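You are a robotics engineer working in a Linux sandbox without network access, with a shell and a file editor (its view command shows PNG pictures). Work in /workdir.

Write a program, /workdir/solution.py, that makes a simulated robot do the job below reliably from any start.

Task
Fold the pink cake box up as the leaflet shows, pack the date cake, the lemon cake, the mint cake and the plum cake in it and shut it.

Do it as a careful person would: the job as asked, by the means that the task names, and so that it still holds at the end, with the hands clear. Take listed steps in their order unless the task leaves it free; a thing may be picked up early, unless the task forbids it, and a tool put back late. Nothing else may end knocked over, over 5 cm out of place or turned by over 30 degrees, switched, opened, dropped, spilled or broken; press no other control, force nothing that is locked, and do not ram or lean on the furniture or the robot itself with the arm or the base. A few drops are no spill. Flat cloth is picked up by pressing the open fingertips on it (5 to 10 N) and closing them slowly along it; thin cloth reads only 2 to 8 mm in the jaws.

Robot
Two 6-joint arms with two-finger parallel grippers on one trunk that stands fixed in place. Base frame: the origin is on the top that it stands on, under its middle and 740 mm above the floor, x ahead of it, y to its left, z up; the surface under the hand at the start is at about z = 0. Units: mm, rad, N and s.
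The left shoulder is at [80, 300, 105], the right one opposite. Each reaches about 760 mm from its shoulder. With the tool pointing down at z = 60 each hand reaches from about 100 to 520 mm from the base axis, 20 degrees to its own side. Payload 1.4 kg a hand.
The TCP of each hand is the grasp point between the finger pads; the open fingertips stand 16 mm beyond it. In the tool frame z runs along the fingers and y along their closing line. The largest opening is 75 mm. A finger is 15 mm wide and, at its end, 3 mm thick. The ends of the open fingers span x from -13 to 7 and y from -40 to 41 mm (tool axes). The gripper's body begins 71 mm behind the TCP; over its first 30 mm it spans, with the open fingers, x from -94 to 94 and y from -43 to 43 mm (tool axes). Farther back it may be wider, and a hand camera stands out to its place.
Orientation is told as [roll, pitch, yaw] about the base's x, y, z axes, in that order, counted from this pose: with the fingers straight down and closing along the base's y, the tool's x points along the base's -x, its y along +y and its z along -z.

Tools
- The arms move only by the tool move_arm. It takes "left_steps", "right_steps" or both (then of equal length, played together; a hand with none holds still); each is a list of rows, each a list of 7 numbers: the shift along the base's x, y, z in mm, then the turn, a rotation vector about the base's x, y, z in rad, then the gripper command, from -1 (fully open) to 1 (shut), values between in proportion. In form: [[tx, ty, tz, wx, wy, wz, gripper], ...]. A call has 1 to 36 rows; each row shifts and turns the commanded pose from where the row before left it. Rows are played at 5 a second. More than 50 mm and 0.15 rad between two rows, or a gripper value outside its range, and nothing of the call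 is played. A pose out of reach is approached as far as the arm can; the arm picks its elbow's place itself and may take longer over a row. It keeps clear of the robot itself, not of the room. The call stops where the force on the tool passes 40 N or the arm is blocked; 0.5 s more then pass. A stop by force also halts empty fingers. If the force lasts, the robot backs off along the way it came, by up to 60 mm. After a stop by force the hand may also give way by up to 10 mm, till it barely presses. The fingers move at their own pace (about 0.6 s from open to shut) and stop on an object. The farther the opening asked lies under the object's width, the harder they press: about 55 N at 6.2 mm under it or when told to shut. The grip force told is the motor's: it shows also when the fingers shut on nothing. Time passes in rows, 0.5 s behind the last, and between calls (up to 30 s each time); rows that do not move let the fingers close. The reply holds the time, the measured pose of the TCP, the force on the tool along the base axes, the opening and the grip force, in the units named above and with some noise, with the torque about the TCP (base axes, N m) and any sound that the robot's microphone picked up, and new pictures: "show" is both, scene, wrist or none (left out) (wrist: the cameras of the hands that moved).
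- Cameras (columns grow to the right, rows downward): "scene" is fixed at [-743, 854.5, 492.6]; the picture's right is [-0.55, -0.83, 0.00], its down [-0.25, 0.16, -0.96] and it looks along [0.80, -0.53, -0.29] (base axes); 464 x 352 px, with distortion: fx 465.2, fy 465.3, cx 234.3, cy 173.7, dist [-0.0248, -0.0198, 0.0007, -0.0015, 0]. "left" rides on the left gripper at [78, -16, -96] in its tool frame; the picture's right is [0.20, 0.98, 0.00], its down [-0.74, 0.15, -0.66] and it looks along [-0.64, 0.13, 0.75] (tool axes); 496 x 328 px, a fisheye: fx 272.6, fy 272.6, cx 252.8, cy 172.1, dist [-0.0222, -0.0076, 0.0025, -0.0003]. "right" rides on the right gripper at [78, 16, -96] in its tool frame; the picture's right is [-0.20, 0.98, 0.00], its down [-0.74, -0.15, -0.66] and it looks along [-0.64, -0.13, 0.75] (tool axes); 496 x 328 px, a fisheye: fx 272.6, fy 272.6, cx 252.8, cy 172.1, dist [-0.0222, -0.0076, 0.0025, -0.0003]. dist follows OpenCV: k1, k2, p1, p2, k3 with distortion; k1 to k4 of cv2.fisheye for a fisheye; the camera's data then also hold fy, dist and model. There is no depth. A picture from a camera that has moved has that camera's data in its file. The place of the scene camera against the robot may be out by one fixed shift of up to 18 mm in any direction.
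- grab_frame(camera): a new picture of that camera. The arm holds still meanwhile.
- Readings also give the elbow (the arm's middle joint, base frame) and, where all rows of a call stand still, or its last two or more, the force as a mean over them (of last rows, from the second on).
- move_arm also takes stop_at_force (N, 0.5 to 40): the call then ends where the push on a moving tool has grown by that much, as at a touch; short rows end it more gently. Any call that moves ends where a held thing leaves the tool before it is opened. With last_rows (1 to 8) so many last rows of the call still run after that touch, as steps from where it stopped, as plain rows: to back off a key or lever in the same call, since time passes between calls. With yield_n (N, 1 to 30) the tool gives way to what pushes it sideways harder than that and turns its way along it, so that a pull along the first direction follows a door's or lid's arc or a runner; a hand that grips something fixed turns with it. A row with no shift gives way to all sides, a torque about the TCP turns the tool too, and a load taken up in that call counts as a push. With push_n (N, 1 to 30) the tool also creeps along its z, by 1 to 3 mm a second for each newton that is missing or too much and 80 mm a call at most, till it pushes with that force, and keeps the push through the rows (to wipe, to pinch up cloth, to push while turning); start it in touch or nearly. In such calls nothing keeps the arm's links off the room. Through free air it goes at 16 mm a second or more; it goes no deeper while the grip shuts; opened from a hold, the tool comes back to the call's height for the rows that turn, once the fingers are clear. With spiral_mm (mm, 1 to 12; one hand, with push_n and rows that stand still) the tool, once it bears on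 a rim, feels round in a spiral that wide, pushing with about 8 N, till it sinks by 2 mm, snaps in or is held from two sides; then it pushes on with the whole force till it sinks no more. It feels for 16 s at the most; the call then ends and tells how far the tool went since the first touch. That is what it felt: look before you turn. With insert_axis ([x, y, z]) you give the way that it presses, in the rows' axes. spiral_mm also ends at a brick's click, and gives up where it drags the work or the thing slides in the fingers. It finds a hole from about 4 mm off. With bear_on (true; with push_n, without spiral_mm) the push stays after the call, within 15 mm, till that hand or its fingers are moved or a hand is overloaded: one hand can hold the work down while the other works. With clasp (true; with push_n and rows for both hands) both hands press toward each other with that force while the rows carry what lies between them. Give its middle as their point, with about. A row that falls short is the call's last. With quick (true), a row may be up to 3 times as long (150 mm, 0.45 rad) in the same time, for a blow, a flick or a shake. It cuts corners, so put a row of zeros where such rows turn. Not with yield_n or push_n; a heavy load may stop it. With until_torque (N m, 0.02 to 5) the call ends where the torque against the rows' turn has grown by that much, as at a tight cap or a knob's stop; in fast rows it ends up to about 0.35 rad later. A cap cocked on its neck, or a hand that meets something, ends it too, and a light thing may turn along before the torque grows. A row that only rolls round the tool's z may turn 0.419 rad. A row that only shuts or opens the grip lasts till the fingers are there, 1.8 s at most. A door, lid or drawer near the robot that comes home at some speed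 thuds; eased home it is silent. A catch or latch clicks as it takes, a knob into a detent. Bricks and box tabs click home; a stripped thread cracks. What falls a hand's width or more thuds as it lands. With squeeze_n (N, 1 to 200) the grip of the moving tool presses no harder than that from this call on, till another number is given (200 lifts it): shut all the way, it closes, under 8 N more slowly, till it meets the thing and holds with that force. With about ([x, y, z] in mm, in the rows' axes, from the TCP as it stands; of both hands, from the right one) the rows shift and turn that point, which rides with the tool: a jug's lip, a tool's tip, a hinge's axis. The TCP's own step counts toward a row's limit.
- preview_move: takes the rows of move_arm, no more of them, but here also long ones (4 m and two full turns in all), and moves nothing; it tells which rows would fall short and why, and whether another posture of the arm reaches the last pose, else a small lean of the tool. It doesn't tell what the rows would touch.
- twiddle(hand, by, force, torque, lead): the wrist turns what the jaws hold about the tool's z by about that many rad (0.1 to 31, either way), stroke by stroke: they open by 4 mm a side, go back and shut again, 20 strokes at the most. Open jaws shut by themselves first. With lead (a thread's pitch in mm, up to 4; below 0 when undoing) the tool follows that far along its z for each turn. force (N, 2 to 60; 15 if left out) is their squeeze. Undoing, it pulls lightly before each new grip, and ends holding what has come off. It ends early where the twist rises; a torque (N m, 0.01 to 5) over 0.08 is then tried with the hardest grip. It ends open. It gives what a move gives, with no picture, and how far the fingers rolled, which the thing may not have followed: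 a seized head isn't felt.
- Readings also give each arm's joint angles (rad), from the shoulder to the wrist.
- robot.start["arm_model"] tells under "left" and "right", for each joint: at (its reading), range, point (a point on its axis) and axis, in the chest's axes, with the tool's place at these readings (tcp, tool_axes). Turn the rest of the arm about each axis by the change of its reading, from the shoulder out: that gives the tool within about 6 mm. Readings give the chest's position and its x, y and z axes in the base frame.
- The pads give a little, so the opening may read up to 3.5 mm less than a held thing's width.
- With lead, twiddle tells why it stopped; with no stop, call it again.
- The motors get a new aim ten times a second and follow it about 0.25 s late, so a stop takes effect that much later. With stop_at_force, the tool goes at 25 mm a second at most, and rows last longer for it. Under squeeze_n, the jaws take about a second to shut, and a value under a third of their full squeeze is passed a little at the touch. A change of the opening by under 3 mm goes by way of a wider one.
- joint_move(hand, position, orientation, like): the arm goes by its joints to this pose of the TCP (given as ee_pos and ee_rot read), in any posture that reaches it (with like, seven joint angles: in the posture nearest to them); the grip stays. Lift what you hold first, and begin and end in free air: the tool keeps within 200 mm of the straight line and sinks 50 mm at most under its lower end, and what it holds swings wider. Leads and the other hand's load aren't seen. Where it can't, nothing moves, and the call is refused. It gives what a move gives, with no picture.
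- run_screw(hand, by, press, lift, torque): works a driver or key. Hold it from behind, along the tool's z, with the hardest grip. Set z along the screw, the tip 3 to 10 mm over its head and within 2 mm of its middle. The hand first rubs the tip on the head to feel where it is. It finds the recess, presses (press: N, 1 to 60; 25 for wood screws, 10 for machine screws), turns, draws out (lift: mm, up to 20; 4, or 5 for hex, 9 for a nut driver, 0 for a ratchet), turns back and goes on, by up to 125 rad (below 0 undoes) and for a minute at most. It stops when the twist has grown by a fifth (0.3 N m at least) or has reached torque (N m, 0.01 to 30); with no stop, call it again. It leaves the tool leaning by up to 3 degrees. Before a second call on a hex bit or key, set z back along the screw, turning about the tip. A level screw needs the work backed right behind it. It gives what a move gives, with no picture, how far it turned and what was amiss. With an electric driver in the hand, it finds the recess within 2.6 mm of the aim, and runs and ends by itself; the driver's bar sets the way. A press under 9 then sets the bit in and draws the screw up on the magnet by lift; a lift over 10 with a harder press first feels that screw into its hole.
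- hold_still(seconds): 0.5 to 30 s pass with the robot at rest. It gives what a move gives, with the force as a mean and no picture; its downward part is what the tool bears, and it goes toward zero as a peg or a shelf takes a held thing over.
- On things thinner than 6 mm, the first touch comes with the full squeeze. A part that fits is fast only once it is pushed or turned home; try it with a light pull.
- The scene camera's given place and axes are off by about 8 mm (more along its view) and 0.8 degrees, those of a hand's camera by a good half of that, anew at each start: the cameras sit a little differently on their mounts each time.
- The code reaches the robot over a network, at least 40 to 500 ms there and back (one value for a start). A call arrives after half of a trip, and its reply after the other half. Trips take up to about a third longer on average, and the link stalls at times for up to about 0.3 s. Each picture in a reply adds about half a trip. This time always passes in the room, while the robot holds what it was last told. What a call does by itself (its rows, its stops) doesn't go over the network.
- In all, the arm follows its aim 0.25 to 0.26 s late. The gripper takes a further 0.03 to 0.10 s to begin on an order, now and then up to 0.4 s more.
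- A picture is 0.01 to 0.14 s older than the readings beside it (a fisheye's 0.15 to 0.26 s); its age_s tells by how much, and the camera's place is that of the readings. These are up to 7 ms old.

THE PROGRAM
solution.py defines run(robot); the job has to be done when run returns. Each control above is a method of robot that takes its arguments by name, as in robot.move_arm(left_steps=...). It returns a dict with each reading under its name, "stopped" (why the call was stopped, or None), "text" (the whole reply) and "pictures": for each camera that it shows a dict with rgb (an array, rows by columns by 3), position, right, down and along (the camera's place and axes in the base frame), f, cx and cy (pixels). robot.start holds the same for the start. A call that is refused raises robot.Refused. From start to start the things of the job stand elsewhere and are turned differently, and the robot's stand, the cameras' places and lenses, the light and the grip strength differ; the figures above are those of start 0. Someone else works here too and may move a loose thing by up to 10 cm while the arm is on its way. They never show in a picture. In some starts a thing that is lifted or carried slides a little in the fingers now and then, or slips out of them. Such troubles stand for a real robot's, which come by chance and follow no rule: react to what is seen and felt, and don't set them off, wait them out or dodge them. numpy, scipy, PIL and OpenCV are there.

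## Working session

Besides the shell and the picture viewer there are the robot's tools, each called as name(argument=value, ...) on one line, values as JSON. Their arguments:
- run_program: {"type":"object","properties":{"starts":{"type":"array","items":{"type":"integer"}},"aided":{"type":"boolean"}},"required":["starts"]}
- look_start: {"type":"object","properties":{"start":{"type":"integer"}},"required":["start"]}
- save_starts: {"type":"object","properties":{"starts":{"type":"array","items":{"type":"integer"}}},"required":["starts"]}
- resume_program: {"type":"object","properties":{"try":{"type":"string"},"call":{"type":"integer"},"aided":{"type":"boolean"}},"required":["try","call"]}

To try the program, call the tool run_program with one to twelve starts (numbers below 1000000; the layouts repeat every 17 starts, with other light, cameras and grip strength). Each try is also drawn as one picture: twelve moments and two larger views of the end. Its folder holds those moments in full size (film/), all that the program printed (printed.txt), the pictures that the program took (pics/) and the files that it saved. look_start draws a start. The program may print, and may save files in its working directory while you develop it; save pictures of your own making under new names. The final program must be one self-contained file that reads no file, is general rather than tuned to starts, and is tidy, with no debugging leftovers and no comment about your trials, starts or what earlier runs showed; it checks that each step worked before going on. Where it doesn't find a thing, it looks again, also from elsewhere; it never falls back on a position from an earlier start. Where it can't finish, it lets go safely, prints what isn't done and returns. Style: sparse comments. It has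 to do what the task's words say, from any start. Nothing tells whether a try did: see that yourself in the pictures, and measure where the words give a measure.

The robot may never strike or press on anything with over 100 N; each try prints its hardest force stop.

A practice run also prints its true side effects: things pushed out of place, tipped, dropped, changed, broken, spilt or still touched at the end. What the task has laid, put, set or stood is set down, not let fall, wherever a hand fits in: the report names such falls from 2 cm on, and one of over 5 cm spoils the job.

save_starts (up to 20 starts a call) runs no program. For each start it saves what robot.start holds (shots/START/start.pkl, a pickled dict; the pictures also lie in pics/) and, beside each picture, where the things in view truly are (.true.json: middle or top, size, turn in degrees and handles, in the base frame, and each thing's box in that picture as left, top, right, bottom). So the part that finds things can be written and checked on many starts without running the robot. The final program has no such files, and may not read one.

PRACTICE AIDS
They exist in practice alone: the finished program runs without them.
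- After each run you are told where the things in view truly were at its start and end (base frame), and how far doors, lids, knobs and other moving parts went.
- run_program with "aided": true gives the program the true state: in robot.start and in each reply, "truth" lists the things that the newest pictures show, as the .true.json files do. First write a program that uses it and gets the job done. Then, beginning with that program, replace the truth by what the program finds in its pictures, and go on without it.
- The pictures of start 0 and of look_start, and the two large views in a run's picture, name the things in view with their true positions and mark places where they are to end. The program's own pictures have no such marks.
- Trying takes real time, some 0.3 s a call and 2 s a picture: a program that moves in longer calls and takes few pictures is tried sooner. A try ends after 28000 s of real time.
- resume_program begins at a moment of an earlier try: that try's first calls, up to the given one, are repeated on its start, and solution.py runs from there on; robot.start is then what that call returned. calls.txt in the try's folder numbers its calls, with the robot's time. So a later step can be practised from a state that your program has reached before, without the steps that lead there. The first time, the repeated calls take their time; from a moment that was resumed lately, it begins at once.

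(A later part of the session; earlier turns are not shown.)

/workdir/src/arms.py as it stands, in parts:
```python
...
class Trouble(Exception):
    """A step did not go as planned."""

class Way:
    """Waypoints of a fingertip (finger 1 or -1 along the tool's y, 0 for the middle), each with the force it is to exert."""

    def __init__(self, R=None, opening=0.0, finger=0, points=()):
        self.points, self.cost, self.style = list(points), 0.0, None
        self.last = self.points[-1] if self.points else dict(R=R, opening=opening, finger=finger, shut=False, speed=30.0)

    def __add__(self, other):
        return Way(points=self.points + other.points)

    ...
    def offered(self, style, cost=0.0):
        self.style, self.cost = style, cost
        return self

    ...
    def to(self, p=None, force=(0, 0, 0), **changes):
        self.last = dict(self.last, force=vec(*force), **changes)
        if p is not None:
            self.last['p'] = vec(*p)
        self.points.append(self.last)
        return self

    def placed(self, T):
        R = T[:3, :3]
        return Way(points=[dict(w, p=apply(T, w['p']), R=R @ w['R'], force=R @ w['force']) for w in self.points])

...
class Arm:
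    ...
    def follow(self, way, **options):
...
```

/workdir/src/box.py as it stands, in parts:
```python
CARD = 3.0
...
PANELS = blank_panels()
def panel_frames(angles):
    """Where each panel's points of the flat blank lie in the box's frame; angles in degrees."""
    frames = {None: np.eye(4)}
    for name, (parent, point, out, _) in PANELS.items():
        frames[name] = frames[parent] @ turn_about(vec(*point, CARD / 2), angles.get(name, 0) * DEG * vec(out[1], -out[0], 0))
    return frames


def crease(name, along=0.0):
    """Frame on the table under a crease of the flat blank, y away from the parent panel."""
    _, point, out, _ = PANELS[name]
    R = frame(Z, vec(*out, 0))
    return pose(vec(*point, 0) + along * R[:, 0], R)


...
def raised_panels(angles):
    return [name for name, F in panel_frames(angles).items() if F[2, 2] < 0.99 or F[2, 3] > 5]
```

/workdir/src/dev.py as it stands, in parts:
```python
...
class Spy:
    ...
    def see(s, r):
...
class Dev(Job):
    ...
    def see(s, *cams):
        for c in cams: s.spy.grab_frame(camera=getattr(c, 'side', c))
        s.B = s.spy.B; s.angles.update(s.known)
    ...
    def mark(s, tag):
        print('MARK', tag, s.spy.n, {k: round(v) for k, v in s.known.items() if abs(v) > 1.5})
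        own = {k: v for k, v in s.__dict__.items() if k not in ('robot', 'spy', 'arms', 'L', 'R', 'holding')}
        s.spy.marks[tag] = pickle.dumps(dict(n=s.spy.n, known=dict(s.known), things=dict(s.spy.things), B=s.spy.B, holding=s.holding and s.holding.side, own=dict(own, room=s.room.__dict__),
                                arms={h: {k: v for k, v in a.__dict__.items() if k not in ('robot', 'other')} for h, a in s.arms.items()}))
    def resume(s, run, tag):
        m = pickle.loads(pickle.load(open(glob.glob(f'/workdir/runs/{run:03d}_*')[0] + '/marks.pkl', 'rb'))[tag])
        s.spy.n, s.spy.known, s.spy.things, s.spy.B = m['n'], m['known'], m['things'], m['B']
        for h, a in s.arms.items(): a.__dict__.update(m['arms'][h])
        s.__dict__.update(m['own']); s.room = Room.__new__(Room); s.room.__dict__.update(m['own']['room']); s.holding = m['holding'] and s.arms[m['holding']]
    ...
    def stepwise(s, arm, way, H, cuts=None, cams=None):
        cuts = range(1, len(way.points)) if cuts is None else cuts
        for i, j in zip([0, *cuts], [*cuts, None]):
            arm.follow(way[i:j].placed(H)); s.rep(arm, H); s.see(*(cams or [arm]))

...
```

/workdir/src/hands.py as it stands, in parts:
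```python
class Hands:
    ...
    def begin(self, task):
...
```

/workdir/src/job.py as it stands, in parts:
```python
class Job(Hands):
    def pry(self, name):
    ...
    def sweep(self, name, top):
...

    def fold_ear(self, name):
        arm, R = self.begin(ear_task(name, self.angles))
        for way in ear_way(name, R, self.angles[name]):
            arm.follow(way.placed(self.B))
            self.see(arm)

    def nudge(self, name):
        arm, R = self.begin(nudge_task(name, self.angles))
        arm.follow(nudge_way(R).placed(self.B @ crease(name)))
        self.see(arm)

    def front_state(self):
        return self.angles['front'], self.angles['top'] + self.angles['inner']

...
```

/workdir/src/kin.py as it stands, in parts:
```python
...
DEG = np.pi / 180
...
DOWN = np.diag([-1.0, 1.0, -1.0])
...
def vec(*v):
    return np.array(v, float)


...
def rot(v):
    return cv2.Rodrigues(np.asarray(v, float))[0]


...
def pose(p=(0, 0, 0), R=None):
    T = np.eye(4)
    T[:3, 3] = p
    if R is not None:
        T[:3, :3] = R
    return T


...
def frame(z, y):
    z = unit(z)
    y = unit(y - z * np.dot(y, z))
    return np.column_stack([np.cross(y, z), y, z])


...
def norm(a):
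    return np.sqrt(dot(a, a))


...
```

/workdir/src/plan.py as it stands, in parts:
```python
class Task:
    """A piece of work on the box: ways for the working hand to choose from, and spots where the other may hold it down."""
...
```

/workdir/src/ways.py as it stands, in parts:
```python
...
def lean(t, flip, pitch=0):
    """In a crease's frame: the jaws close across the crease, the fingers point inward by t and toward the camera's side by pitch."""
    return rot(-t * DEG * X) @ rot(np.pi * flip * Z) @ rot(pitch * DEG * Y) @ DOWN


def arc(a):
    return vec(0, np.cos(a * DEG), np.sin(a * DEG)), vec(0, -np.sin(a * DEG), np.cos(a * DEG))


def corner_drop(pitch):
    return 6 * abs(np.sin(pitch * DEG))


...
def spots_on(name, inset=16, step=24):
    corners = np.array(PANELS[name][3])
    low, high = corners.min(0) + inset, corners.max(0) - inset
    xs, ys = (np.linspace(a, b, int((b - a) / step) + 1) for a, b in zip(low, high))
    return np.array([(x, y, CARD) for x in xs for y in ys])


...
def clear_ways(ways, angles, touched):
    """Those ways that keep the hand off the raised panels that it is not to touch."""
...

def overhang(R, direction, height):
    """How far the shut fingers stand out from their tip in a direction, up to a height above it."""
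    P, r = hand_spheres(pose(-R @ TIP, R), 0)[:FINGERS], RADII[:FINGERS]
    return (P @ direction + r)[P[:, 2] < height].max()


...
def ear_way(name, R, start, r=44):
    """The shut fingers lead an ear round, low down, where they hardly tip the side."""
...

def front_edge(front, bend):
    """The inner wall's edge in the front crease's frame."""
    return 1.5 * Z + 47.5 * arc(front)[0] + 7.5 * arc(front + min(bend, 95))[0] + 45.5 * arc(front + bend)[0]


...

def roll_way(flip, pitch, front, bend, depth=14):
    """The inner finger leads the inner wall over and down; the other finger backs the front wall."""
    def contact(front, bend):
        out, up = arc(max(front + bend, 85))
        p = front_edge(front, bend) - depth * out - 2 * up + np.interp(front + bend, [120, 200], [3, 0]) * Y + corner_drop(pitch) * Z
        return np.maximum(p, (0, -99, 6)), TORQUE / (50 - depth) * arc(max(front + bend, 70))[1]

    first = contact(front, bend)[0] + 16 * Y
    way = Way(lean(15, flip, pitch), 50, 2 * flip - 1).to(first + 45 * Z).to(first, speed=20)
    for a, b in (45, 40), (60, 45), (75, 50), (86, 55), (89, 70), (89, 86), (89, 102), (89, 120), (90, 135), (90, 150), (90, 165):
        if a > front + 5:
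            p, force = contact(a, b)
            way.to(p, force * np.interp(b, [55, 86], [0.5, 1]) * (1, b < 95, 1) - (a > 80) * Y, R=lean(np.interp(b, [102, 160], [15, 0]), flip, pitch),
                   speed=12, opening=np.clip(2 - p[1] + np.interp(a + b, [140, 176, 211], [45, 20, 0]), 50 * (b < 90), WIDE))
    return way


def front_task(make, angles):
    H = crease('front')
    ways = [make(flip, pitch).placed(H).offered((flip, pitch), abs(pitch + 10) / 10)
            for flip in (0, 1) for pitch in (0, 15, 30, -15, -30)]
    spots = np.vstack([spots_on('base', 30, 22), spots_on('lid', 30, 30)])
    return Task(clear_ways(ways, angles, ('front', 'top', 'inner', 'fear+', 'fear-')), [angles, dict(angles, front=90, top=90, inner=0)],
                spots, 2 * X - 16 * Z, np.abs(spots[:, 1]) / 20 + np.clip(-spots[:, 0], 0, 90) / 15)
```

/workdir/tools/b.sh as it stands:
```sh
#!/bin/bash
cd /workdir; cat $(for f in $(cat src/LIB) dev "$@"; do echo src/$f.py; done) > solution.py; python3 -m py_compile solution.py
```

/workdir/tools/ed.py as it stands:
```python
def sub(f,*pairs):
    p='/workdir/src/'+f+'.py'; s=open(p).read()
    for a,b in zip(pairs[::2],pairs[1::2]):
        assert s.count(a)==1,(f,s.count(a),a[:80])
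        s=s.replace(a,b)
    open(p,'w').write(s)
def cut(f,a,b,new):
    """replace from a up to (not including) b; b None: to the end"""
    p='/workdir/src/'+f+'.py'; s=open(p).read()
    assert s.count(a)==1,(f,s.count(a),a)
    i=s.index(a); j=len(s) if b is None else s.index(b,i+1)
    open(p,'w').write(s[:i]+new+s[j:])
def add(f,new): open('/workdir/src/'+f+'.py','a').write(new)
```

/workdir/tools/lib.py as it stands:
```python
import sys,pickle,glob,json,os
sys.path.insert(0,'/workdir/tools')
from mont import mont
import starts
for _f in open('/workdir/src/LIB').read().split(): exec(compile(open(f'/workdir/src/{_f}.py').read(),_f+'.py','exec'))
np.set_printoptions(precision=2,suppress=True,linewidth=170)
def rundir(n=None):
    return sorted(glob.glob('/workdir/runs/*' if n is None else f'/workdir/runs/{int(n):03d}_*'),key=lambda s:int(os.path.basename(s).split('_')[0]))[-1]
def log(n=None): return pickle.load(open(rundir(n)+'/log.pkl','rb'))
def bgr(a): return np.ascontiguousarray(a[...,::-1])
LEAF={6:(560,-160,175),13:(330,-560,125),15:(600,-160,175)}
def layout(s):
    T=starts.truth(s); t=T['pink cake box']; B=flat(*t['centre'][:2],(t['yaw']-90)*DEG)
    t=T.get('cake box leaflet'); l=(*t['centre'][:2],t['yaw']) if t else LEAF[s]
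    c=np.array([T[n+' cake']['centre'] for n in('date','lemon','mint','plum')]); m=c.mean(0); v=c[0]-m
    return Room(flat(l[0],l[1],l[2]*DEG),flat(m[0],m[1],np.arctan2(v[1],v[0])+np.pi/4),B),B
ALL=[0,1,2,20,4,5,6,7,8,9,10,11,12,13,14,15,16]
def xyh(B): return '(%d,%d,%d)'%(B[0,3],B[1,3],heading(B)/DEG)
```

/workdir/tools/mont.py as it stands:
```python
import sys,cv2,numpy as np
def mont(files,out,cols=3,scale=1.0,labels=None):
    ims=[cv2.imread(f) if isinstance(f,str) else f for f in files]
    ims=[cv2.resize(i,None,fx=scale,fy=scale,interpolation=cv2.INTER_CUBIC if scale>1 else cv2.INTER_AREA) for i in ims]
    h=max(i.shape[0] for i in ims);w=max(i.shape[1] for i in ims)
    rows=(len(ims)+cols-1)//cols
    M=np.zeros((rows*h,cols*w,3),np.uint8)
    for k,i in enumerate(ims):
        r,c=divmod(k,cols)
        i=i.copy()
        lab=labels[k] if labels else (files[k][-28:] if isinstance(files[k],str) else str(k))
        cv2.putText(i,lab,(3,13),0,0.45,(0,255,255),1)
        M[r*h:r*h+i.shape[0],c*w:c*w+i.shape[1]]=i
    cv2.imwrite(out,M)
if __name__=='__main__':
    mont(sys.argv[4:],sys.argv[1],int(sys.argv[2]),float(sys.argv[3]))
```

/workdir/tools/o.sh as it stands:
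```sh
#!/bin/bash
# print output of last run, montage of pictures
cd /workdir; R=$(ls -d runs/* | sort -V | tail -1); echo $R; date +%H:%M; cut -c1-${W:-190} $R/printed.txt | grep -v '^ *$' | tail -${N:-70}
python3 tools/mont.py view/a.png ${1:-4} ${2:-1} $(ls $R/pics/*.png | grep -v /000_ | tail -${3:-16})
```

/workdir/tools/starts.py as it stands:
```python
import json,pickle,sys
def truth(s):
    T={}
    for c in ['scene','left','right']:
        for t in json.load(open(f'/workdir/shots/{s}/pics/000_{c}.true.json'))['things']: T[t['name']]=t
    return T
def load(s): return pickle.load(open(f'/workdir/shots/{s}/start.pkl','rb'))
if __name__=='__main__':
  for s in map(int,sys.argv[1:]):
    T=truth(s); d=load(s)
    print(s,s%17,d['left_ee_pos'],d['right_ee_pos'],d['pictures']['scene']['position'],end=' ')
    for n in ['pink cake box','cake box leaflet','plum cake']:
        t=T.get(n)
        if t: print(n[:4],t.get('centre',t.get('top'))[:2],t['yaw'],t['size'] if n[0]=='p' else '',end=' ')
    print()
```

resume_program(try="050_start1", call=157, aided=true)

```text
start 1: the program ran to its end; ended at 458 s after 19 calls; force stops 0; side effects: cake box is still touched; cake box front is still touched; cake box inner is still touched; picture: runs/053_start1/film.png
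truly, at the start (base frame, mm): pink cake box middle [316.0, 192.0, 2.0], turned 103.0 degrees; date cake middle [674.0, 112.0, 20.0], turned 104.0 degrees; pink cake box inside top [314.0, 192.0, 3.0], turned 103.0 degrees; lemon cake middle [659.0, 201.0, 20.0], turned 100.0 degrees; mint cake middle [570.0, 185.0, 20.0], turned 104.0 degrees; plum cake middle [585.0, 97.0, 20.0], turned 92.0 degrees; pink cake box right front ear middle [402.0, 320.0, 2.0], turned to -0.0 degrees (shut 90.0, open 0.0); pink cake box front wall middle [424.0, 217.0, 2.0], turned to -0.0 degrees (shut 90.0, open 0.0); pink cake box wall top middle [451.0, 223.0, 2.0], turned to -0.0 degrees (shut 90.0, open 0.0); pink cake box inner wall middle [477.0, 230.0, 2.0], turned to 0.0 degrees (shut 90.0, open 0.0); pink cake box right side middle [292.0, 295.0, 2.0], turned to 0.0 degrees (shut 90.0, open 0.0); pink cake box left front ear middle [449.0, 115.0, 2.0], turned to -0.0 degrees (shut 90.0, open 0.0); pink cake box right back ear middle [185.0, 270.0, 2.0], turned to 0.0 degrees (shut 90.0, open 0.0); pink cake box left side middle [340.0, 89.0, 2.0], turned to 0.0 degrees (shut 90.0, open 0.0); cake box leaflet middle [601.0, -169.0, 133.0], turned 166.0 degrees; pink cake box back wall middle [208.0, 167.0, 2.0], turned to -0.0 degrees (shut 90.0, open 0.0)
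truly, at the end (base frame, mm): pink cake box middle [259.0, 182.0, 2.0], turned 116.0 degrees; date cake middle [675.0, 112.0, 20.0], turned 104.0 degrees; pink cake box inside top [257.0, 181.0, 3.0], turned 116.0 degrees; lemon cake middle [659.0, 201.0, 20.0], turned 100.0 degrees; mint cake middle [571.0, 185.0, 20.0], turned 104.0 degrees; plum cake middle [586.0, 97.0, 20.0], turned 92.0 degrees; pink cake box inner wall middle [327.0, 215.0, 31.0], turned to 121.9 degrees (shut 90.0, open 0.0); pink cake box front wall middle [337.0, 219.0, 26.0], turned to 90.2 degrees (shut 90.0, open 0.0); pink cake box wall top middle [335.0, 218.0, 52.0], turned to 43.3 degrees (shut 90.0, open 0.0); pink cake box left side middle [295.0, 107.0, 26.0], turned to 87.7 degrees (shut 90.0, open 0.0); pink cake box left front ear middle [357.0, 170.0, 27.0], turned to 89.7 degrees (shut 90.0, open 0.0); pink cake box right side middle [224.0, 255.0, 26.0], turned to 90.0 degrees (shut 90.0, open 0.0); pink cake box back wall middle [159.0, 134.0, 2.0], turned to 0.0 degrees (shut 90.0, open 0.0); pink cake box left back ear middle [194.0, 62.0, 26.0], turned to 4.7 degrees (shut 90.0, open 0.0); pink cake box right back ear middle [130.0, 199.0, 25.0], turned to 21.7 degrees (shut 90.0, open 0.0); pink cake box lid middle [64.0, 88.0, 2.0], turned to -0.0 degrees (shut 90.0, open 0.0)
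truly, parts that move: pink cake box right front ear turns from 90 (shut) to 0 (open) degrees: -0 at the start, -54.1 to 143.4 on the way, 89.7 at the end; pink cake box front wall turns from 90 (shut) to 0 (open) degrees: -0 at the start, -0 to 91.5 on the way, 90.2 at the end; pink cake box wall top turns from 90 (shut) to 0 (open) degrees: -0 at the start, -2.3 to 89.3 on the way, 43.3 at the end; pink cake box inner wall turns from 90 (shut) to 0 (open) degrees: 0 at the start, 0 to 140 on the way, 121.9 at the end; pink cake box right side turns from 90 (shut) to 0 (open) degrees: 0 at the start, 0 to 153.5 on the way, 90 at the end; pink cake box left front ear turns from 90 (shut) to 0 (open) degrees: -0 at the start, -10.3 to 165.8 on the way, 89.7 at the end; pink cake box right back ear turns from 90 (shut) to 0 (open) degrees: 0 at the start, -54.1 to 47.8 on the way, 21.7 at the end; pink cake box left side turns from 90 (shut) to 0 (open) degrees: 0 at the start, 0 to 139.5 on the way, 87.7 at the end
```

```bash
cd /workdir && N=100 W=170 tools/o.sh 3 0.9 12
```

```text
runs/053_start1
00:47
   #0 truth box (255,178,26), side-:82, inner:1, fear-:87, side+:86, front:29, top:18, fear+:79, bear-:5, bear+:22
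[(array([ 0. , 96.2, 98.4]), 50), (array([ 0. , 96.2, 53.4]), 50), (array([ 0. , 42. , 76.8]), np.float64(50.0)), (array([ 0. , 18.6, 83.8]), np.float64(50.0)), (array([ 
   #158  tip [  2.4 -30.5  69.3] err [2.4 2.8 1.4] F [ 0. -5. -4.] o 69.6 g 0.0
   #159 truth top:56, inner:13, front:91, fear+:99, fear-:99, side+:82
   #160  tip [  1.4 -28.3  61.6] err [ 1.4 -8.3  0.6] F [-2. -1. -8.] o 49.9 g 0.5
   #161 truth top:58, inner:24, side-:83, side+:83
   #162  tip [  0.1 -20.8  47.4] err [ 0.1 -5.8 -7.6] F [-3.  2. -8.] o 50.0 g 1.9
   #163 truth box (256,178,26), top:89, front:84, inner:26, fear+:89, side-:90, fear-:89, side+:90
   #164  tip [ -0.4 -19.4  47. ] err [-0.4 -7.4 -7. ] F [-4.  6. -7.] o 50.5 g 4.1
   #165 truth inner:27
   #166  tip [ -5.7 -10.2  42.4] err [ -5.7   1.8 -11.6] F [-3.  6. -6.] o 50.5 g 4.1
   #167 truth box (259,181,26), top:82, front:86, inner:53
   #168  tip [-14.6 -30.6  32.1] err [-14.6 -14.6 -20.9] F [-0. -0. -2.] o 50.0 g 0.9
   #169 truth top:84, inner:46
   #170  tip [-12.7 -37.7  35.8] err [-12.7 -13.7 -13.2] F [-0. -2. -2.] o 49.9 g 0.3
   #171 truth inner:41, top:82, front:85
   #172  tip [-10.2 -39.7  32.8] err [-10.2  -9.7  -8.2] F [ 1. -1. -3.] o 50.0 g 1.8
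   #173 truth top:77, front:82
   #174  tip [ -9.7 -27.2  20.6] err [-9.7 -2.2 -4.4] F [ 1. -3. -0.] o 33.2 g 32.7
   #175 truth inner:140, front:89, top:-2
   #176 stopped in row 1 (left hand): the held thing left the tool; the commanded pose is now the measured one
Traceback (most recent call last):
  File "solution.py", line 1190, in run
    try: main(d)
         ~~~~^^^
  File "solution.py", line 1207, in main
    d.stepwise(arm, way, H, range(n - 11, len(way.points)))
    ~~~~~~~~~~^^^^^^^^^^^^^^^^^^^^^^^^^^^^^^^^^^^^^^^^^^^^^
  File "solution.py", line 1180, in stepwise
    arm.follow(way[i:j].placed(H)); s.rep(arm, H); s.see(*(cams or [arm]))
    ~~~~~~~~~~^^^^^^^^^^^^^^^^^^^^
  File "solution.py", line 396, in follow
    return self.play(q, load, [0 if w['shut'] else w['opening'] for w in fine], **options)
           ~~~~~~~~~^^^^^^^^^^^^^^^^^^^^^^^^^^^^^^^^^^^^^^^^^^^^^^^^^^^^^^^^^^^^^^^^^^^^^^
  File "solution.py", line 433, in play
    raise Trouble(f'the {self.side} arm was {self.reply["stopped"]}')
<run_path>.Trouble: the left arm was stopped in row 1 (left hand): the held thing left the tool; the commanded pose is now the measured one
```

```bash
cd /workdir && python3 - <<'E'
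exec(open('tools/ed.py').read())
cut('ways','def roll_way(','def front_task(','''def roll_way(flip, pitch, front, bend, depth=14):
    """The inner finger leads the inner wall over, draws it down on the ears and then closes on it against the other finger."""
    def behind(front, bend):
        out, up = arc(max(front + bend, 85))
        return np.maximum(front_edge(front, bend) - depth * out - 2 * up + 3 * Y + low, (0, -99, 6))

    low = corner_drop(pitch) * Z
    first = behind(front, bend) + 16 * Y
    way = Way(lean(15, flip, pitch), 50, 2 * flip - 1).to(first + 45 * Z).to(first, speed=20)
    for a, b in (45, 20), (60, 22), (75, 26), (86, 32), (88, 48):
        if a > front + 5:
            way.to(behind(a, b), 2 * arc(max(a + b, 70))[1], speed=12)
    for y, z, pull, press, opening, t in ((-24, 66, -3, 4, 50, 12), (-20, 58, -1, 8, 50, 8), (-17, 50, 1.5, 9, 50, 8), (-19, 42, 1.5, 7, 44, 4),
                                          (-18, 35, 0, 6, 24, 0), (-13, 27, 0, 6, 16, 0), (-9, 19, 0, 6, 10, 0)):
        way.to(vec(0, y, z) + low, (0, pull, -press), R=lean(t, flip, pitch), opening=opening, speed=4)
    return way.to(vec(0, -9, 14) + low, -3 * Z, shut=True)


''')
E
cat > src/t1.py <<'E'

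def main(d):
    d.resume(50, 'roll')
    arm, style = d.L, (0, -30)
    H = d.B @ crease('front')
    way = roll_way(*style, *d.front_state()).to().to(opening=30, shut=False, p=(0, -19, 16))
    n = len(way.points)
    d.stepwise(arm, way, H, range(n - 10, n))
    d.mark('rolled')
E
tools/b.sh t1
```

```text
(no output)
```

resume_program(try="050_start1", call=157, aided=true)

```text
start 1: the program ran to its end; ended at 455 s after 13 calls; force stops 0; side effects: cake box is still touched; cake box front is still touched; cake box inner is still touched; picture: runs/054_start1/film.png
truly, at the start (base frame, mm): pink cake box middle [316.0, 192.0, 2.0], turned 103.0 degrees; date cake middle [674.0, 112.0, 20.0], turned 104.0 degrees; pink cake box inside top [314.0, 192.0, 3.0], turned 103.0 degrees; lemon cake middle [659.0, 201.0, 20.0], turned 100.0 degrees; mint cake middle [570.0, 185.0, 20.0], turned 104.0 degrees; plum cake middle [585.0, 97.0, 20.0], turned 92.0 degrees; pink cake box right front ear middle [402.0, 320.0, 2.0], turned to -0.0 degrees (shut 90.0, open 0.0); pink cake box front wall middle [424.0, 217.0, 2.0], turned to -0.0 degrees (shut 90.0, open 0.0); pink cake box wall top middle [451.0, 223.0, 2.0], turned to -0.0 degrees (shut 90.0, open 0.0); pink cake box inner wall middle [477.0, 230.0, 2.0], turned to 0.0 degrees (shut 90.0, open 0.0); pink cake box right side middle [292.0, 295.0, 2.0], turned to 0.0 degrees (shut 90.0, open 0.0); pink cake box left front ear middle [449.0, 115.0, 2.0], turned to -0.0 degrees (shut 90.0, open 0.0); pink cake box right back ear middle [185.0, 270.0, 2.0], turned to 0.0 degrees (shut 90.0, open 0.0); pink cake box left side middle [340.0, 89.0, 2.0], turned to 0.0 degrees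 (shut 90.0, open 0.0); cake box leaflet middle [601.0, -169.0, 133.0], turned 166.0 degrees; pink cake box back wall middle [208.0, 167.0, 2.0], turned to -0.0 degrees (shut 90.0, open 0.0)
truly, at the end (base frame, mm): pink cake box middle [257.0, 179.0, 2.0], turned 116.0 degrees; date cake middle [675.0, 112.0, 20.0], turned 104.0 degrees; pink cake box inside top [255.0, 178.0, 3.0], turned 116.0 degrees; lemon cake middle [659.0, 201.0, 20.0], turned 100.0 degrees; mint cake middle [571.0, 185.0, 20.0], turned 104.0 degrees; plum cake middle [586.0, 97.0, 20.0], turned 92.0 degrees; pink cake box wall top middle [333.0, 215.0, 49.0], turned to 96.2 degrees (shut 90.0, open 0.0); pink cake box inner wall middle [319.0, 209.0, 29.0], turned to 54.6 degrees (shut 90.0, open 0.0); pink cake box front wall middle [335.0, 216.0, 26.0], turned to 88.5 degrees (shut 90.0, open 0.0); pink cake box left side middle [292.0, 105.0, 26.0], turned to 89.9 degrees (shut 90.0, open 0.0); pink cake box right side middle [222.0, 252.0, 26.0], turned to 90.0 degrees (shut 90.0, open 0.0); pink cake box back wall middle [157.0, 131.0, 2.0], turned to 0.1 degrees (shut 90.0, open 0.0); pink cake box left back ear middle [192.0, 60.0, 25.0], turned to 4.7 degrees (shut 90.0, open 0.0); pink cake box right back ear middle [128.0, 196.0, 25.0], turned to 21.7 degrees (shut 90.0, open 0.0); pink cake box lid middle [62.0, 85.0, 2.0], turned to -0.2 degrees (shut 90.0, open 0.0); pink cake box left lid wing middle [100.0, -2.0, 2.0], turned to 0.1 degrees (shut 90.0, open 0.0)
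truly, parts that move: pink cake box right front ear turns from 90 (shut) to 0 (open) degrees: -0 at the start, -0 to 99 on the way, 89.5 at the end; pink cake box front wall turns from 90 (shut) to 0 (open) degrees: -0 at the start, -0 to 91.4 on the way, 88.5 at the end; pink cake box wall top turns from 90 (shut) to 0 (open) degrees: -0 at the start, -0 to 97.4 on the way, 96.2 at the end; pink cake box inner wall turns from 90 (shut) to 0 (open) degrees: 0 at the start, 0 to 54.9 on the way, 54.6 at the end; pink cake box right side turns from 90 (shut) to 0 (open) degrees: 0 at the start, 0 to 90 on the way, 90 at the end; pink cake box left front ear turns from 90 (shut) to 0 (open) degrees: -0 at the start, -0 to 99.1 on the way, 89.5 at the end; pink cake box right back ear turns from 90 (shut) to 0 (open) degrees: 0 at the start, 0 to 21.7 on the way, 21.7 at the end; pink cake box left side turns from 90 (shut) to 0 (open) degrees: 0 at the start, 0 to 90 on the way, 89.9 at the end
```

```bash
cd /workdir && N=100 W=170 tools/o.sh 3 0.9 12
```

```text
runs/054_start1
00:48
   #0 truth box (255,178,26), side-:82, inner:1, fear-:87, side+:86, front:29, top:18, fear+:79, bear-:5, bear+:22
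   #158  tip [  3.6 -20.1  81.3] err [3.6 1.9 0.7] F [-1. -4. -3.] o 49.9 g 0.1
   #159 truth inner:8, top:36, front:91, fear+:94, fear-:94, side+:82
   #160  tip [  2.8 -30.1  68.5] err [ 2.8 -6.1 -0.5] F [ 0. -3. -4.] o 49.9 g 0.1
   #161 truth top:56, inner:12, fear+:99, fear-:99
   #162  tip [  2.6 -29.8  60.2] err [ 2.6 -9.8 -0.8] F [-1. -1. -6.] o 50.0 g 0.5
   #163 truth inner:30
   #164  tip [  1.2 -23.5  46. ] err [ 1.2 -6.5 -7. ] F [-2.  3. -6.] o 50.3 g 2.2
   #165 truth box (256,178,26), top:85, front:86, inner:32, fear+:89, side-:89, fear-:89, side+:89
   #166  tip [ -4.8 -28.9  38.9] err [-4.8 -9.9 -6.1] F [-1. -0. -4.] o 46.4 g 1.2
   #167 truth top:90, inner:35
   #168  tip [ -4.4 -21.3  34. ] err [-4.4 -3.3 -4. ] F [-0. -2. -6.] o 24.4 g 2.7
   #169 truth top:97, inner:47, front:88
   #170 stopped in row 3 (left hand): the held thing left the tool; the commanded pose is now the measured one
Traceback (most recent call last):
  File "solution.py", line 1191, in run
    try: main(d)
         ~~~~^^^
  File "solution.py", line 1202, in main
    d.stepwise(arm, way, H, range(n - 10, n))
    ~~~~~~~~~~^^^^^^^^^^^^^^^^^^^^^^^^^^^^^^^
  File "solution.py", line 1181, in stepwise
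    arm.follow(way[i:j].placed(H)); s.rep(arm, H); s.see(*(cams or [arm]))
    ~~~~~~~~~~^^^^^^^^^^^^^^^^^^^^
  File "solution.py", line 396, in follow
    return self.play(q, load, [0 if w['shut'] else w['opening'] for w in fine], **options)
           ~~~~~~~~~^^^^^^^^^^^^^^^^^^^^^^^^^^^^^^^^^^^^^^^^^^^^^^^^^^^^^^^^^^^^^^^^^^^^^^
  File "solution.py", line 433, in play
    raise Trouble(f'the {self.side} arm was {self.reply["stopped"]}')
<run_path>.Trouble: the left arm was stopped in row 3 (left hand): the held thing left the tool; the commanded pose is now the measured one
```

```bash
cd /workdir && python3 - <<'E'
exec(open('tools/ed.py').read())
sub('arms','''class Way:''','''class Slip(Trouble):
    """The jaws have lost what they held."""


class Way:''',"""                raise Trouble(f'the {self.side} arm was""","""                raise (Slip if 'left the tool' in self.reply['stopped'] else Trouble)(f'the {self.side} arm was""")
E
cat > src/t1.py <<'E'

def main(d):
    d.resume(50, 'roll')
    arm, style = d.L, (0, -30)
    H = d.B @ crease('front')
    way = roll_way(*style, *d.front_state()).to()
    n = len(way.points)
    try: d.stepwise(arm, way, H, [])
    except Slip: d.see(arm); d.stepwise(arm, way[-3:], H)
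    d.stepwise(arm, way.to(opening=30, shut=False, p=(0, -19, 16)).to((0, -19, 70))[-2:], H)
    d.mark('rolled')
E
tools/b.sh t1
```

```text
(no output)
```

resume_program(try="050_start1", call=157, aided=true)

```text
start 1: the program ran to its end; ended at 457 s after 7 calls; force stops 0; side effects: cake box is still touched; cake box inner is still touched; picture: runs/055_start1/film.png
truly, at the start (base frame, mm): pink cake box middle [316.0, 192.0, 2.0], turned 103.0 degrees; date cake middle [674.0, 112.0, 20.0], turned 104.0 degrees; pink cake box inside top [314.0, 192.0, 3.0], turned 103.0 degrees; lemon cake middle [659.0, 201.0, 20.0], turned 100.0 degrees; mint cake middle [570.0, 185.0, 20.0], turned 104.0 degrees; plum cake middle [585.0, 97.0, 20.0], turned 92.0 degrees; pink cake box right front ear middle [402.0, 320.0, 2.0], turned to -0.0 degrees (shut 90.0, open 0.0); pink cake box front wall middle [424.0, 217.0, 2.0], turned to -0.0 degrees (shut 90.0, open 0.0); pink cake box wall top middle [451.0, 223.0, 2.0], turned to -0.0 degrees (shut 90.0, open 0.0); pink cake box inner wall middle [477.0, 230.0, 2.0], turned to 0.0 degrees (shut 90.0, open 0.0); pink cake box right side middle [292.0, 295.0, 2.0], turned to 0.0 degrees (shut 90.0, open 0.0); pink cake box left front ear middle [449.0, 115.0, 2.0], turned to -0.0 degrees (shut 90.0, open 0.0); pink cake box right back ear middle [185.0, 270.0, 2.0], turned to 0.0 degrees (shut 90.0, open 0.0); pink cake box left side middle [340.0, 89.0, 2.0], turned to 0.0 degrees (shut 90.0, open 0.0); cake box leaflet middle [601.0, -169.0, 133.0], turned 166.0 degrees; pink cake box back wall middle [208.0, 167.0, 2.0], turned to -0.0 degrees (shut 90.0, open 0.0)
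truly, at the end (base frame, mm): pink cake box middle [256.0, 178.0, 2.0], turned 116.0 degrees; date cake middle [675.0, 112.0, 20.0], turned 104.0 degrees; pink cake box inside top [255.0, 178.0, 3.0], turned 116.0 degrees; lemon cake middle [659.0, 201.0, 20.0], turned 100.0 degrees; mint cake middle [571.0, 185.0, 20.0], turned 104.0 degrees; plum cake middle [586.0, 97.0, 20.0], turned 92.0 degrees; pink cake box inner wall middle [333.0, 215.0, 57.0], turned to 40.3 degrees (shut 90.0, open 0.0); pink cake box wall top middle [354.0, 225.0, 46.0], turned to 59.2 degrees (shut 90.0, open 0.0); pink cake box front wall middle [345.0, 221.0, 23.0], turned to 60.2 degrees (shut 90.0, open 0.0); pink cake box left side middle [293.0, 102.0, 25.0], turned to 82.7 degrees (shut 90.0, open 0.0); pink cake box right front ear middle [310.0, 262.0, 26.0], turned to 87.7 degrees (shut 90.0, open 0.0); pink cake box left front ear middle [357.0, 165.0, 29.0], turned to 86.0 degrees (shut 90.0, open 0.0); pink cake box right side middle [221.0, 252.0, 26.0], turned to 89.7 degrees (shut 90.0, open 0.0); pink cake box back wall middle [156.0, 131.0, 2.0], turned to 0.2 degrees (shut 90.0, open 0.0); pink cake box left back ear middle [192.0, 57.0, 26.0], turned to 4.7 degrees (shut 90.0, open 0.0); pink cake box right back ear middle [128.0, 196.0, 26.0], turned to 21.7 degrees (shut 90.0, open 0.0)
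truly, parts that move: pink cake box right front ear turns from 90 (shut) to 0 (open) degrees: -0 at the start, -0 to 90 on the way, 87.7 at the end; pink cake box front wall turns from 90 (shut) to 0 (open) degrees: -0 at the start, -0 to 90.5 on the way, 60.2 at the end; pink cake box wall top turns from 90 (shut) to 0 (open) degrees: -0 at the start, -0 to 96.1 on the way, 59.2 at the end; pink cake box inner wall turns from 90 (shut) to 0 (open) degrees: 0 at the start, 0 to 72.1 on the way, 40.3 at the end; pink cake box right side turns from 90 (shut) to 0 (open) degrees: 0 at the start, 0 to 90.1 on the way, 89.7 at the end; pink cake box left front ear turns from 90 (shut) to 0 (open) degrees: -0 at the start, -0 to 90 on the way, 86 at the end; pink cake box right back ear turns from 90 (shut) to 0 (open) degrees: 0 at the start, 0 to 21.7 on the way, 21.7 at the end; pink cake box left side turns from 90 (shut) to 0 (open) degrees: 0 at the start, 0 to 89.9 on the way, 82.7 at the end
```

```bash
cd /workdir && N=100 W=170 tools/o.sh 3 0.9 12
```

```text
runs/055_start1
00:50
   #0 truth box (255,178,26), side-:82, inner:1, fear-:87, side+:86, front:29, top:18, fear+:79, bear-:5, bear+:22
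   #159  tip [ -0.5 -13.6  33.3] err [-0.5 -4.6 16.3] F [  5.  -1. -20.] o 15.3 g 59.7
   #160 truth box (256,178,26), top:88, inner:72, front:90, fear+:90, side-:89, fear-:90, side+:90
   #161  tip [ -0.6 -26.5  12.9] err [-0.6 -7.5 -3.1] F [ 0.  2. -2.] o 30.0 g 1.4
   #162 truth inner:64, front:88, top:90
   #163  tip [  1.1 -15.7  71.6] err [1.1 3.3 1.6] F [-0.  0.  0.] o 29.8 g 0.1
   #164 truth inner:40, top:59, front:60, side-:83, fear+:88, fear-:86
MARK rolled 164 {'fear+': 88, 'front': 60, 'top': 59, 'inner': 40, 'side+': 90, 'fear-': 86, 'bear+': 22, 'side-': 83, 'bear-': 5}
```

```bash
cd /workdir && cat > src/t1.py <<'E'

def main(d):
    d.resume(50, 'roll')
    arm, style = d.L, (0, -30)
    H = d.B @ crease('front')
    way = roll_way(*style, *d.front_state())[:-3]
    d.stepwise(arm, way, H, []); d.mark('half')
    way = Way(points=way.points[-1:]).to((0, -18, 27), opening=21).to((0, -17, 22), opening=18).to((0, -13, 21), opening=14).to((0, -9, 21), opening=10).to(shut=True).to(force=-15*Z).to(shut=False, opening=14).to(opening=30, p=(0, -19, 21)).to((0, -19, 70))[1:]
    for i in range(len(way.points)):
        try: d.stepwise(arm, way[i:i+1], H)
        except Slip: d.stepwise(arm, way[i:i+1], H)
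        if i == 4: d.mark('pinched')
    d.mark('rolled')
E
tools/b.sh t1
```

```text
(no output)
```

resume_program(try="050_start1", call=157, aided=true)

```text
start 1: the program ran to its end; ended at 467 s after 21 calls; force stops 0; side effects: cake box is still touched; picture: runs/056_start1/film.png
truly, at the start (base frame, mm): pink cake box middle [316.0, 192.0, 2.0], turned 103.0 degrees; date cake middle [674.0, 112.0, 20.0], turned 104.0 degrees; pink cake box inside top [314.0, 192.0, 3.0], turned 103.0 degrees; lemon cake middle [659.0, 201.0, 20.0], turned 100.0 degrees; mint cake middle [570.0, 185.0, 20.0], turned 104.0 degrees; plum cake middle [585.0, 97.0, 20.0], turned 92.0 degrees; pink cake box right front ear middle [402.0, 320.0, 2.0], turned to -0.0 degrees (shut 90.0, open 0.0); pink cake box front wall middle [424.0, 217.0, 2.0], turned to -0.0 degrees (shut 90.0, open 0.0); pink cake box wall top middle [451.0, 223.0, 2.0], turned to -0.0 degrees (shut 90.0, open 0.0); pink cake box inner wall middle [477.0, 230.0, 2.0], turned to 0.0 degrees (shut 90.0, open 0.0); pink cake box right side middle [292.0, 295.0, 2.0], turned to 0.0 degrees (shut 90.0, open 0.0); pink cake box left front ear middle [449.0, 115.0, 2.0], turned to -0.0 degrees (shut 90.0, open 0.0); pink cake box right back ear middle [185.0, 270.0, 2.0], turned to 0.0 degrees (shut 90.0, open 0.0); pink cake box left side middle [340.0, 89.0, 2.0], turned to 0.0 degrees (shut 90.0, open 0.0); cake box leaflet middle [601.0, -169.0, 133.0], turned 166.0 degrees; pink cake box back wall middle [208.0, 167.0, 2.0], turned to -0.0 degrees (shut 90.0, open 0.0)
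truly, at the end (base frame, mm): pink cake box middle [254.0, 177.0, 2.0], turned 117.0 degrees; date cake middle [675.0, 112.0, 20.0], turned 104.0 degrees; pink cake box inside top [253.0, 176.0, 3.0], turned 117.0 degrees; lemon cake middle [659.0, 201.0, 20.0], turned 100.0 degrees; mint cake middle [571.0, 185.0, 20.0], turned 104.0 degrees; plum cake middle [586.0, 97.0, 20.0], turned 92.0 degrees; pink cake box wall top middle [329.0, 214.0, 50.0], turned to 77.4 degrees (shut 90.0, open 0.0); pink cake box inner wall middle [326.0, 212.0, 27.0], turned to 101.5 degrees (shut 90.0, open 0.0); pink cake box front wall middle [332.0, 215.0, 26.0], turned to 89.6 degrees (shut 90.0, open 0.0); pink cake box left side middle [291.0, 103.0, 26.0], turned to 88.6 degrees (shut 90.0, open 0.0); pink cake box right front ear middle [305.0, 261.0, 26.0], turned to 89.6 degrees (shut 90.0, open 0.0); pink cake box left front ear middle [352.0, 167.0, 26.0], turned to 89.6 degrees (shut 90.0, open 0.0); pink cake box right side middle [218.0, 250.0, 26.0], turned to 88.7 degrees (shut 90.0, open 0.0); pink cake box back wall middle [155.0, 127.0, 2.0], turned to 0.0 degrees (shut 90.0, open 0.0); pink cake box left back ear middle [191.0, 56.0, 26.0], turned to 4.7 degrees (shut 90.0, open 0.0); pink cake box right back ear middle [125.0, 193.0, 26.0], turned to 21.7 degrees (shut 90.0, open 0.0)
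truly, parts that move: pink cake box right front ear turns from 90 (shut) to 0 (open) degrees: -0 at the start, -0 to 89.9 on the way, 89.6 at the end; pink cake box front wall turns from 90 (shut) to 0 (open) degrees: -0 at the start, -0 to 90.4 on the way, 89.6 at the end; pink cake box wall top turns from 90 (shut) to 0 (open) degrees: -0 at the start, -0 to 97.6 on the way, 77.4 at the end; pink cake box inner wall turns from 90 (shut) to 0 (open) degrees: 0 at the start, 0 to 107.9 on the way, 101.5 at the end; pink cake box right side turns from 90 (shut) to 0 (open) degrees: 0 at the start, 0 to 90.1 on the way, 88.7 at the end; pink cake box left front ear turns from 90 (shut) to 0 (open) degrees: -0 at the start, -0 to 90.4 on the way, 89.6 at the end; pink cake box right back ear turns from 90 (shut) to 0 (open) degrees: 0 at the start, 0 to 21.7 on the way, 21.7 at the end; pink cake box left side turns from 90 (shut) to 0 (open) degrees: 0 at the start, 0 to 90.1 on the way, 88.6 at the end
```

```bash
cd /workdir && N=100 W=170 tools/o.sh 3 0.9 12
```

```text
runs/056_start1
00:52
   #0 truth box (255,178,26), side-:82, inner:1, fear-:87, side+:86, front:29, top:18, fear+:79, bear-:5, bear+:22
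   #158  tip [ -1.6 -20.6  35.7] err [-1.6 -2.6 -2.3] F [-1. -2. -7.] o 24.2 g 2.6
   #159 truth box (256,178,26), top:98, inner:45, front:88, fear+:90, side-:90, fear-:90, side+:90
MARK half 159 {'fear+': 90, 'front': 88, 'top': 98, 'inner': 45, 'side+': 90, 'fear-': 90, 'bear+': 22, 'side-': 90, 'bear-': 5}
   #160  tip [  1.  -20.9  31. ] err [ 1.  -2.9  4. ] F [ 2. -0. -6.] o 24.2 g 1.5
   #161 truth inner:51
   #162  tip [  2.3 -17.7  25.3] err [ 2.3 -0.7  3.3] F [ 1.  0. -6.] o 20.9 g 9.5
   #163 truth inner:63, top:96
   #164  tip [  1.1 -15.5  25.6] err [ 1.1 -2.5  4.6] F [ 2.  2. -8.] o 18.3 g 18.8
   #165 truth inner:78, top:84, front:90, side-:89
   #166 stopped in row 1 (left hand): the held thing left the tool; the commanded pose is now the measured one
   #167  tip [ 2.2 -7.9 25.4] err [2.2 1.1 4.4] F [ 3. -1. -9.] o 10.4 g 9.1
   #168 truth inner:108, top:69
   #169  tip [ 2.1 -7.1 25. ] err [2.1 1.9 4. ] F [ 2.  0. -8.] o 8.6 g 47.0
   #170 truth inner:106, top:75, side+:89
MARK pinched 170 {'fear+': 90, 'front': 90, 'top': 75, 'inner': 106, 'side+': 89, 'fear-': 90, 'bear+': 22, 'side-': 89, 'bear-': 5}
   #171  tip [-0.3 -8.2 21. ] err [-0.3  0.8  0. ] F [  1.   1. -20.] o 8.6 g 47.2
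   #173  tip [-3.7 -9.9 12.6] err [-3.7 -0.9 -8.4] F [0. 0. 0.] o 11.7 g 0.3
   #174 truth box (254,177,27), inner:102, top:77
   #175  tip [  2.  -18.9  22.8] err [2.  0.1 1.8] F [0. 1. 1.] o 30.2 g 0.1
   #177  tip [ -0.8 -19.   69.8] err [-0.8 -0.  -0.2] F [ 0. -1.  1.] o 30.2 g 0.1
MARK rolled 178 {'fear+': 90, 'front': 90, 'top': 77, 'inner': 102, 'side+': 89, 'fear-': 90, 'bear+': 22, 'side-': 89, 'bear-': 5}
```

```bash
cd /workdir && python3 - <<'E'
exec(open('tools/ed.py').read())
cut('ways','def overhang(','def front_edge(','''def ear_way(name, flip, start, top):
    """The jaws take an ear from above and turn it, which leaves its side upright; then they lead it back and let go."""
    def turn(way, first, last, upright=86):
        for a in np.linspace(first, last, int(abs(last - first) / 14) + 2):
            T = panel_frames({name: a, PANELS[name][0]: upright})[name] @ grip
            way.to(T[:3, 3], R=T[:3, :3], speed=10)
        return way

    (x, y), out = PANELS[name][1:3]
    grip = pose((x + 36 * out[0], y, CARD / 2), frame(-np.sign(y) * Y, (1 - 2 * flip) * Z))
    there = turn(Way(None, 3).to(shut=True), start, top)[1:]
    back = turn(there[-1:], top, max(top - 60, top / 2), 89)[1:]
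    first = there.points[0]
    way = Way(first['R'], 56).to(first['p'] + 55 * Z).to(first['p'], speed=15).to(opening=3).to(shut=True).to()
    return way + there, back.to(opening=30, shut=False).to().to(back.last['p'] + 55 * Z, speed=20)


EAR_BEND = {'f': 150, 'b': 158}


def ear_task(name, angles):
    now, goal = angles[name], EAR_BEND[name[0]]
    styles = [(flip, now + ahead, top) for flip, ahead, top in product((0, 1), (0, 10 + 12 * (now > 30)), (goal, 125, 100, 75, 50)) if top > 2 * now + 40 or top == goal]
    ways = [Way.__add__(*ear_way(name, *style)).offered(style, (style[2] < goal) * (9 - style[2] / 30) + (style[1] - now) / 12) for style in styles]
    spots = np.vstack([spots_on(panel, 22, 30) for panel in ('base', 'lid', 'back', 'front', 'inner') if panel not in raised_panels(angles)])
    lever = norm(spots - vec(*PANELS[name][1], CARD))
    return Task(clear_ways(ways, angles, (name, 'side' + name[-1])), [angles, dict(angles, **{name: 140})], spots[lever > 100], -14 * Z)


''')
cut('ways','''    for y, z, pull, press, opening, t in (''','def front_task(','''    for y, z, pull, press, opening, t in ((-24, 66, -3, 4, 50, 12), (-20, 58, -1, 8, 50, 8), (-17, 50, 1.5, 9, 50, 8), (-19, 42, 1.5, 7, 44, 4),
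                                          (-18, 35, 0, 6, 26, 0), (-17, 20, 0, 0, 21, 0)):
        way.to(vec(0, y, z) + low, (0, pull, -press), R=lean(t, flip, pitch), opening=opening, speed=4)
    return way


def pinch_way(flip, pitch):
    """The jaws close the double wall and, as they open, stroke the tabs down into their slots."""
    way = Way(lean(0, flip, pitch), 9).to((0, -4, 22), shut=True).to().to().to(force=-14 * Z).to(force=-14 * Z)
    return way.to(force=-14 * Z, shut=False, opening=14).to(force=-14 * Z).to().to(opening=40).to((0, -4, 85))


def seat_way(R):
    top = vec(0, -4, 50)
    return Way(R).to(top + 35 * Z).to(top + 8 * Z).to(top, -4 * Z, speed=5).to(force=-22 * Z).to(force=-22 * Z).to().to(top + 35 * Z, speed=20)


def seat_task(angles):
    turns = [(rot(t * DEG * X) @ rot(pitch * DEG * Y) @ rot(roll * DEG * Z) @ DOWN, (abs(t) + abs(pitch)) / 6) for t, pitch, roll in product((0, 12, -12), (0, 15, -15), (90, 270))]
    return Task([seat_way(R).placed(crease('front')).offered(R, cost) for R, cost in turns], [angles])


''')
cut('job','    def fold_ear(','    def front_state(','''    def fold_ear(self, name):
        for attempt in range(4):
            arm, style = self.begin(ear_task(name, self.angles))
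            there, back = ear_way(name, *style)
            arm.follow(there.placed(self.B))
            self.robot.hold_still(seconds=4)
            self.see(arm)
            arm.follow(back.placed(self.B))
            self.see(arm)
            if self.angles[name] > 80:
                break

''')
add('job','''
    def seat_tabs(self):
        arm, R = self.begin(seat_task(self.angles))
        arm.follow(seat_way(R).placed(self.B @ crease('front')))
        self.see(arm)
''')
E
cat > src/t1.py <<'E'

def main(d):
    d.resume(56, 'rolled')
    d.seat_tabs(); d.mark('seated')
    for n in 'bear+', 'bear-': d.fold_ear(n)
    d.mark('ears')
    for n in 'wing+', 'wing-', 'tuck':
        d.pry(n); d.sweep(n, 150); d.mark(n)
E
tools/b.sh t1;  python3 - <<'E'
exec(open('/workdir/tools/lib.py').read())
for r in log(56):
    if 'click' in r['text'] or 'sound' in r['text']: print(r['n'], [l for l in r['text'].split('\n') if 'click' in l or 'sound' in l])
E
```

```text
(no output)
```

resume_program(try="056_start1", call=178, aided=true)

```text
start 1: the program ran to its end; ended at 562 s after 32 calls; force stops 1, the hardest at 40 N; side effects: none; picture: runs/057_start1/film.png
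truly, at the start (base frame, mm): pink cake box middle [316.0, 192.0, 2.0], turned 103.0 degrees; date cake middle [674.0, 112.0, 20.0], turned 104.0 degrees; pink cake box inside top [314.0, 192.0, 3.0], turned 103.0 degrees; lemon cake middle [659.0, 201.0, 20.0], turned 100.0 degrees; mint cake middle [570.0, 185.0, 20.0], turned 104.0 degrees; plum cake middle [585.0, 97.0, 20.0], turned 92.0 degrees; pink cake box right front ear middle [402.0, 320.0, 2.0], turned to -0.0 degrees (shut 90.0, open 0.0); pink cake box front wall middle [424.0, 217.0, 2.0], turned to -0.0 degrees (shut 90.0, open 0.0); pink cake box wall top middle [451.0, 223.0, 2.0], turned to -0.0 degrees (shut 90.0, open 0.0); pink cake box inner wall middle [477.0, 230.0, 2.0], turned to 0.0 degrees (shut 90.0, open 0.0); pink cake box right side middle [292.0, 295.0, 2.0], turned to 0.0 degrees (shut 90.0, open 0.0); pink cake box left front ear middle [449.0, 115.0, 2.0], turned to -0.0 degrees (shut 90.0, open 0.0); pink cake box right back ear middle [185.0, 270.0, 2.0], turned to 0.0 degrees (shut 90.0, open 0.0); pink cake box left side middle [340.0, 89.0, 2.0], turned to 0.0 degrees (shut 90.0, open 0.0); cake box leaflet middle [601.0, -169.0, 133.0], turned 166.0 degrees; pink cake box back wall middle [208.0, 167.0, 2.0], turned to -0.0 degrees (shut 90.0, open 0.0)
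truly, at the end (base frame, mm): pink cake box middle [288.0, 170.0, 2.0], turned 118.0 degrees; date cake middle [675.0, 112.0, 20.0], turned 104.0 degrees; pink cake box inside top [287.0, 169.0, 3.0], turned 118.0 degrees; lemon cake middle [659.0, 201.0, 20.0], turned 100.0 degrees; mint cake middle [571.0, 185.0, 20.0], turned 104.0 degrees; plum cake middle [586.0, 97.0, 20.0], turned 92.0 degrees; pink cake box left lid wing middle [141.0, -19.0, 2.0], turned to 0.4 degrees (shut 90.0, open 0.0); pink cake box lid middle [98.0, 67.0, 2.0], turned to 0.2 degrees (shut 90.0, open 0.0); pink cake box right side middle [250.0, 241.0, 26.0], turned to 91.4 degrees (shut 90.0, open 0.0); pink cake box left back ear middle [228.0, 65.0, 26.0], turned to 42.7 degrees (shut 90.0, open 0.0); pink cake box wall top middle [362.0, 209.0, 50.0], turned to 89.5 degrees (shut 90.0, open 0.0); pink cake box inner wall middle [359.0, 207.0, 26.0], turned to 89.6 degrees (shut 90.0, open 0.0); pink cake box back wall middle [191.0, 117.0, 2.0], turned to -0.2 degrees (shut 90.0, open 0.0); pink cake box front wall middle [365.0, 211.0, 26.0], turned to 89.4 degrees (shut 90.0, open 0.0); pink cake box lid flap middle [9.0, 19.0, 2.0], turned to 0.1 degrees (shut 90.0, open 0.0); pink cake box right back ear middle [190.0, 178.0, 25.0], turned to 90.7 degrees (shut 90.0, open 0.0)
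truly, parts that move: pink cake box right front ear turns from 90 (shut) to 0 (open) degrees: -0 at the start, -0 to 89.9 on the way, 89.6 at the end; pink cake box front wall turns from 90 (shut) to 0 (open) degrees: -0 at the start, -0 to 90.4 on the way, 89.4 at the end; pink cake box wall top turns from 90 (shut) to 0 (open) degrees: -0 at the start, -0 to 97.6 on the way, 89.5 at the end; pink cake box inner wall turns from 90 (shut) to 0 (open) degrees: 0 at the start, 0 to 107.9 on the way, 89.6 at the end; pink cake box right side turns from 90 (shut) to 0 (open) degrees: 0 at the start, 0 to 91.5 on the way, 91.4 at the end; pink cake box left front ear turns from 90 (shut) to 0 (open) degrees: -0 at the start, -0 to 90.4 on the way, 89.6 at the end; pink cake box right back ear turns from 90 (shut) to 0 (open) degrees: 0 at the start, 0 to 155.2 on the way, 90.7 at the end; pink cake box left side turns from 90 (shut) to 0 (open) degrees: 0 at the start, 0 to 90.1 on the way, 89.9 at the end
```

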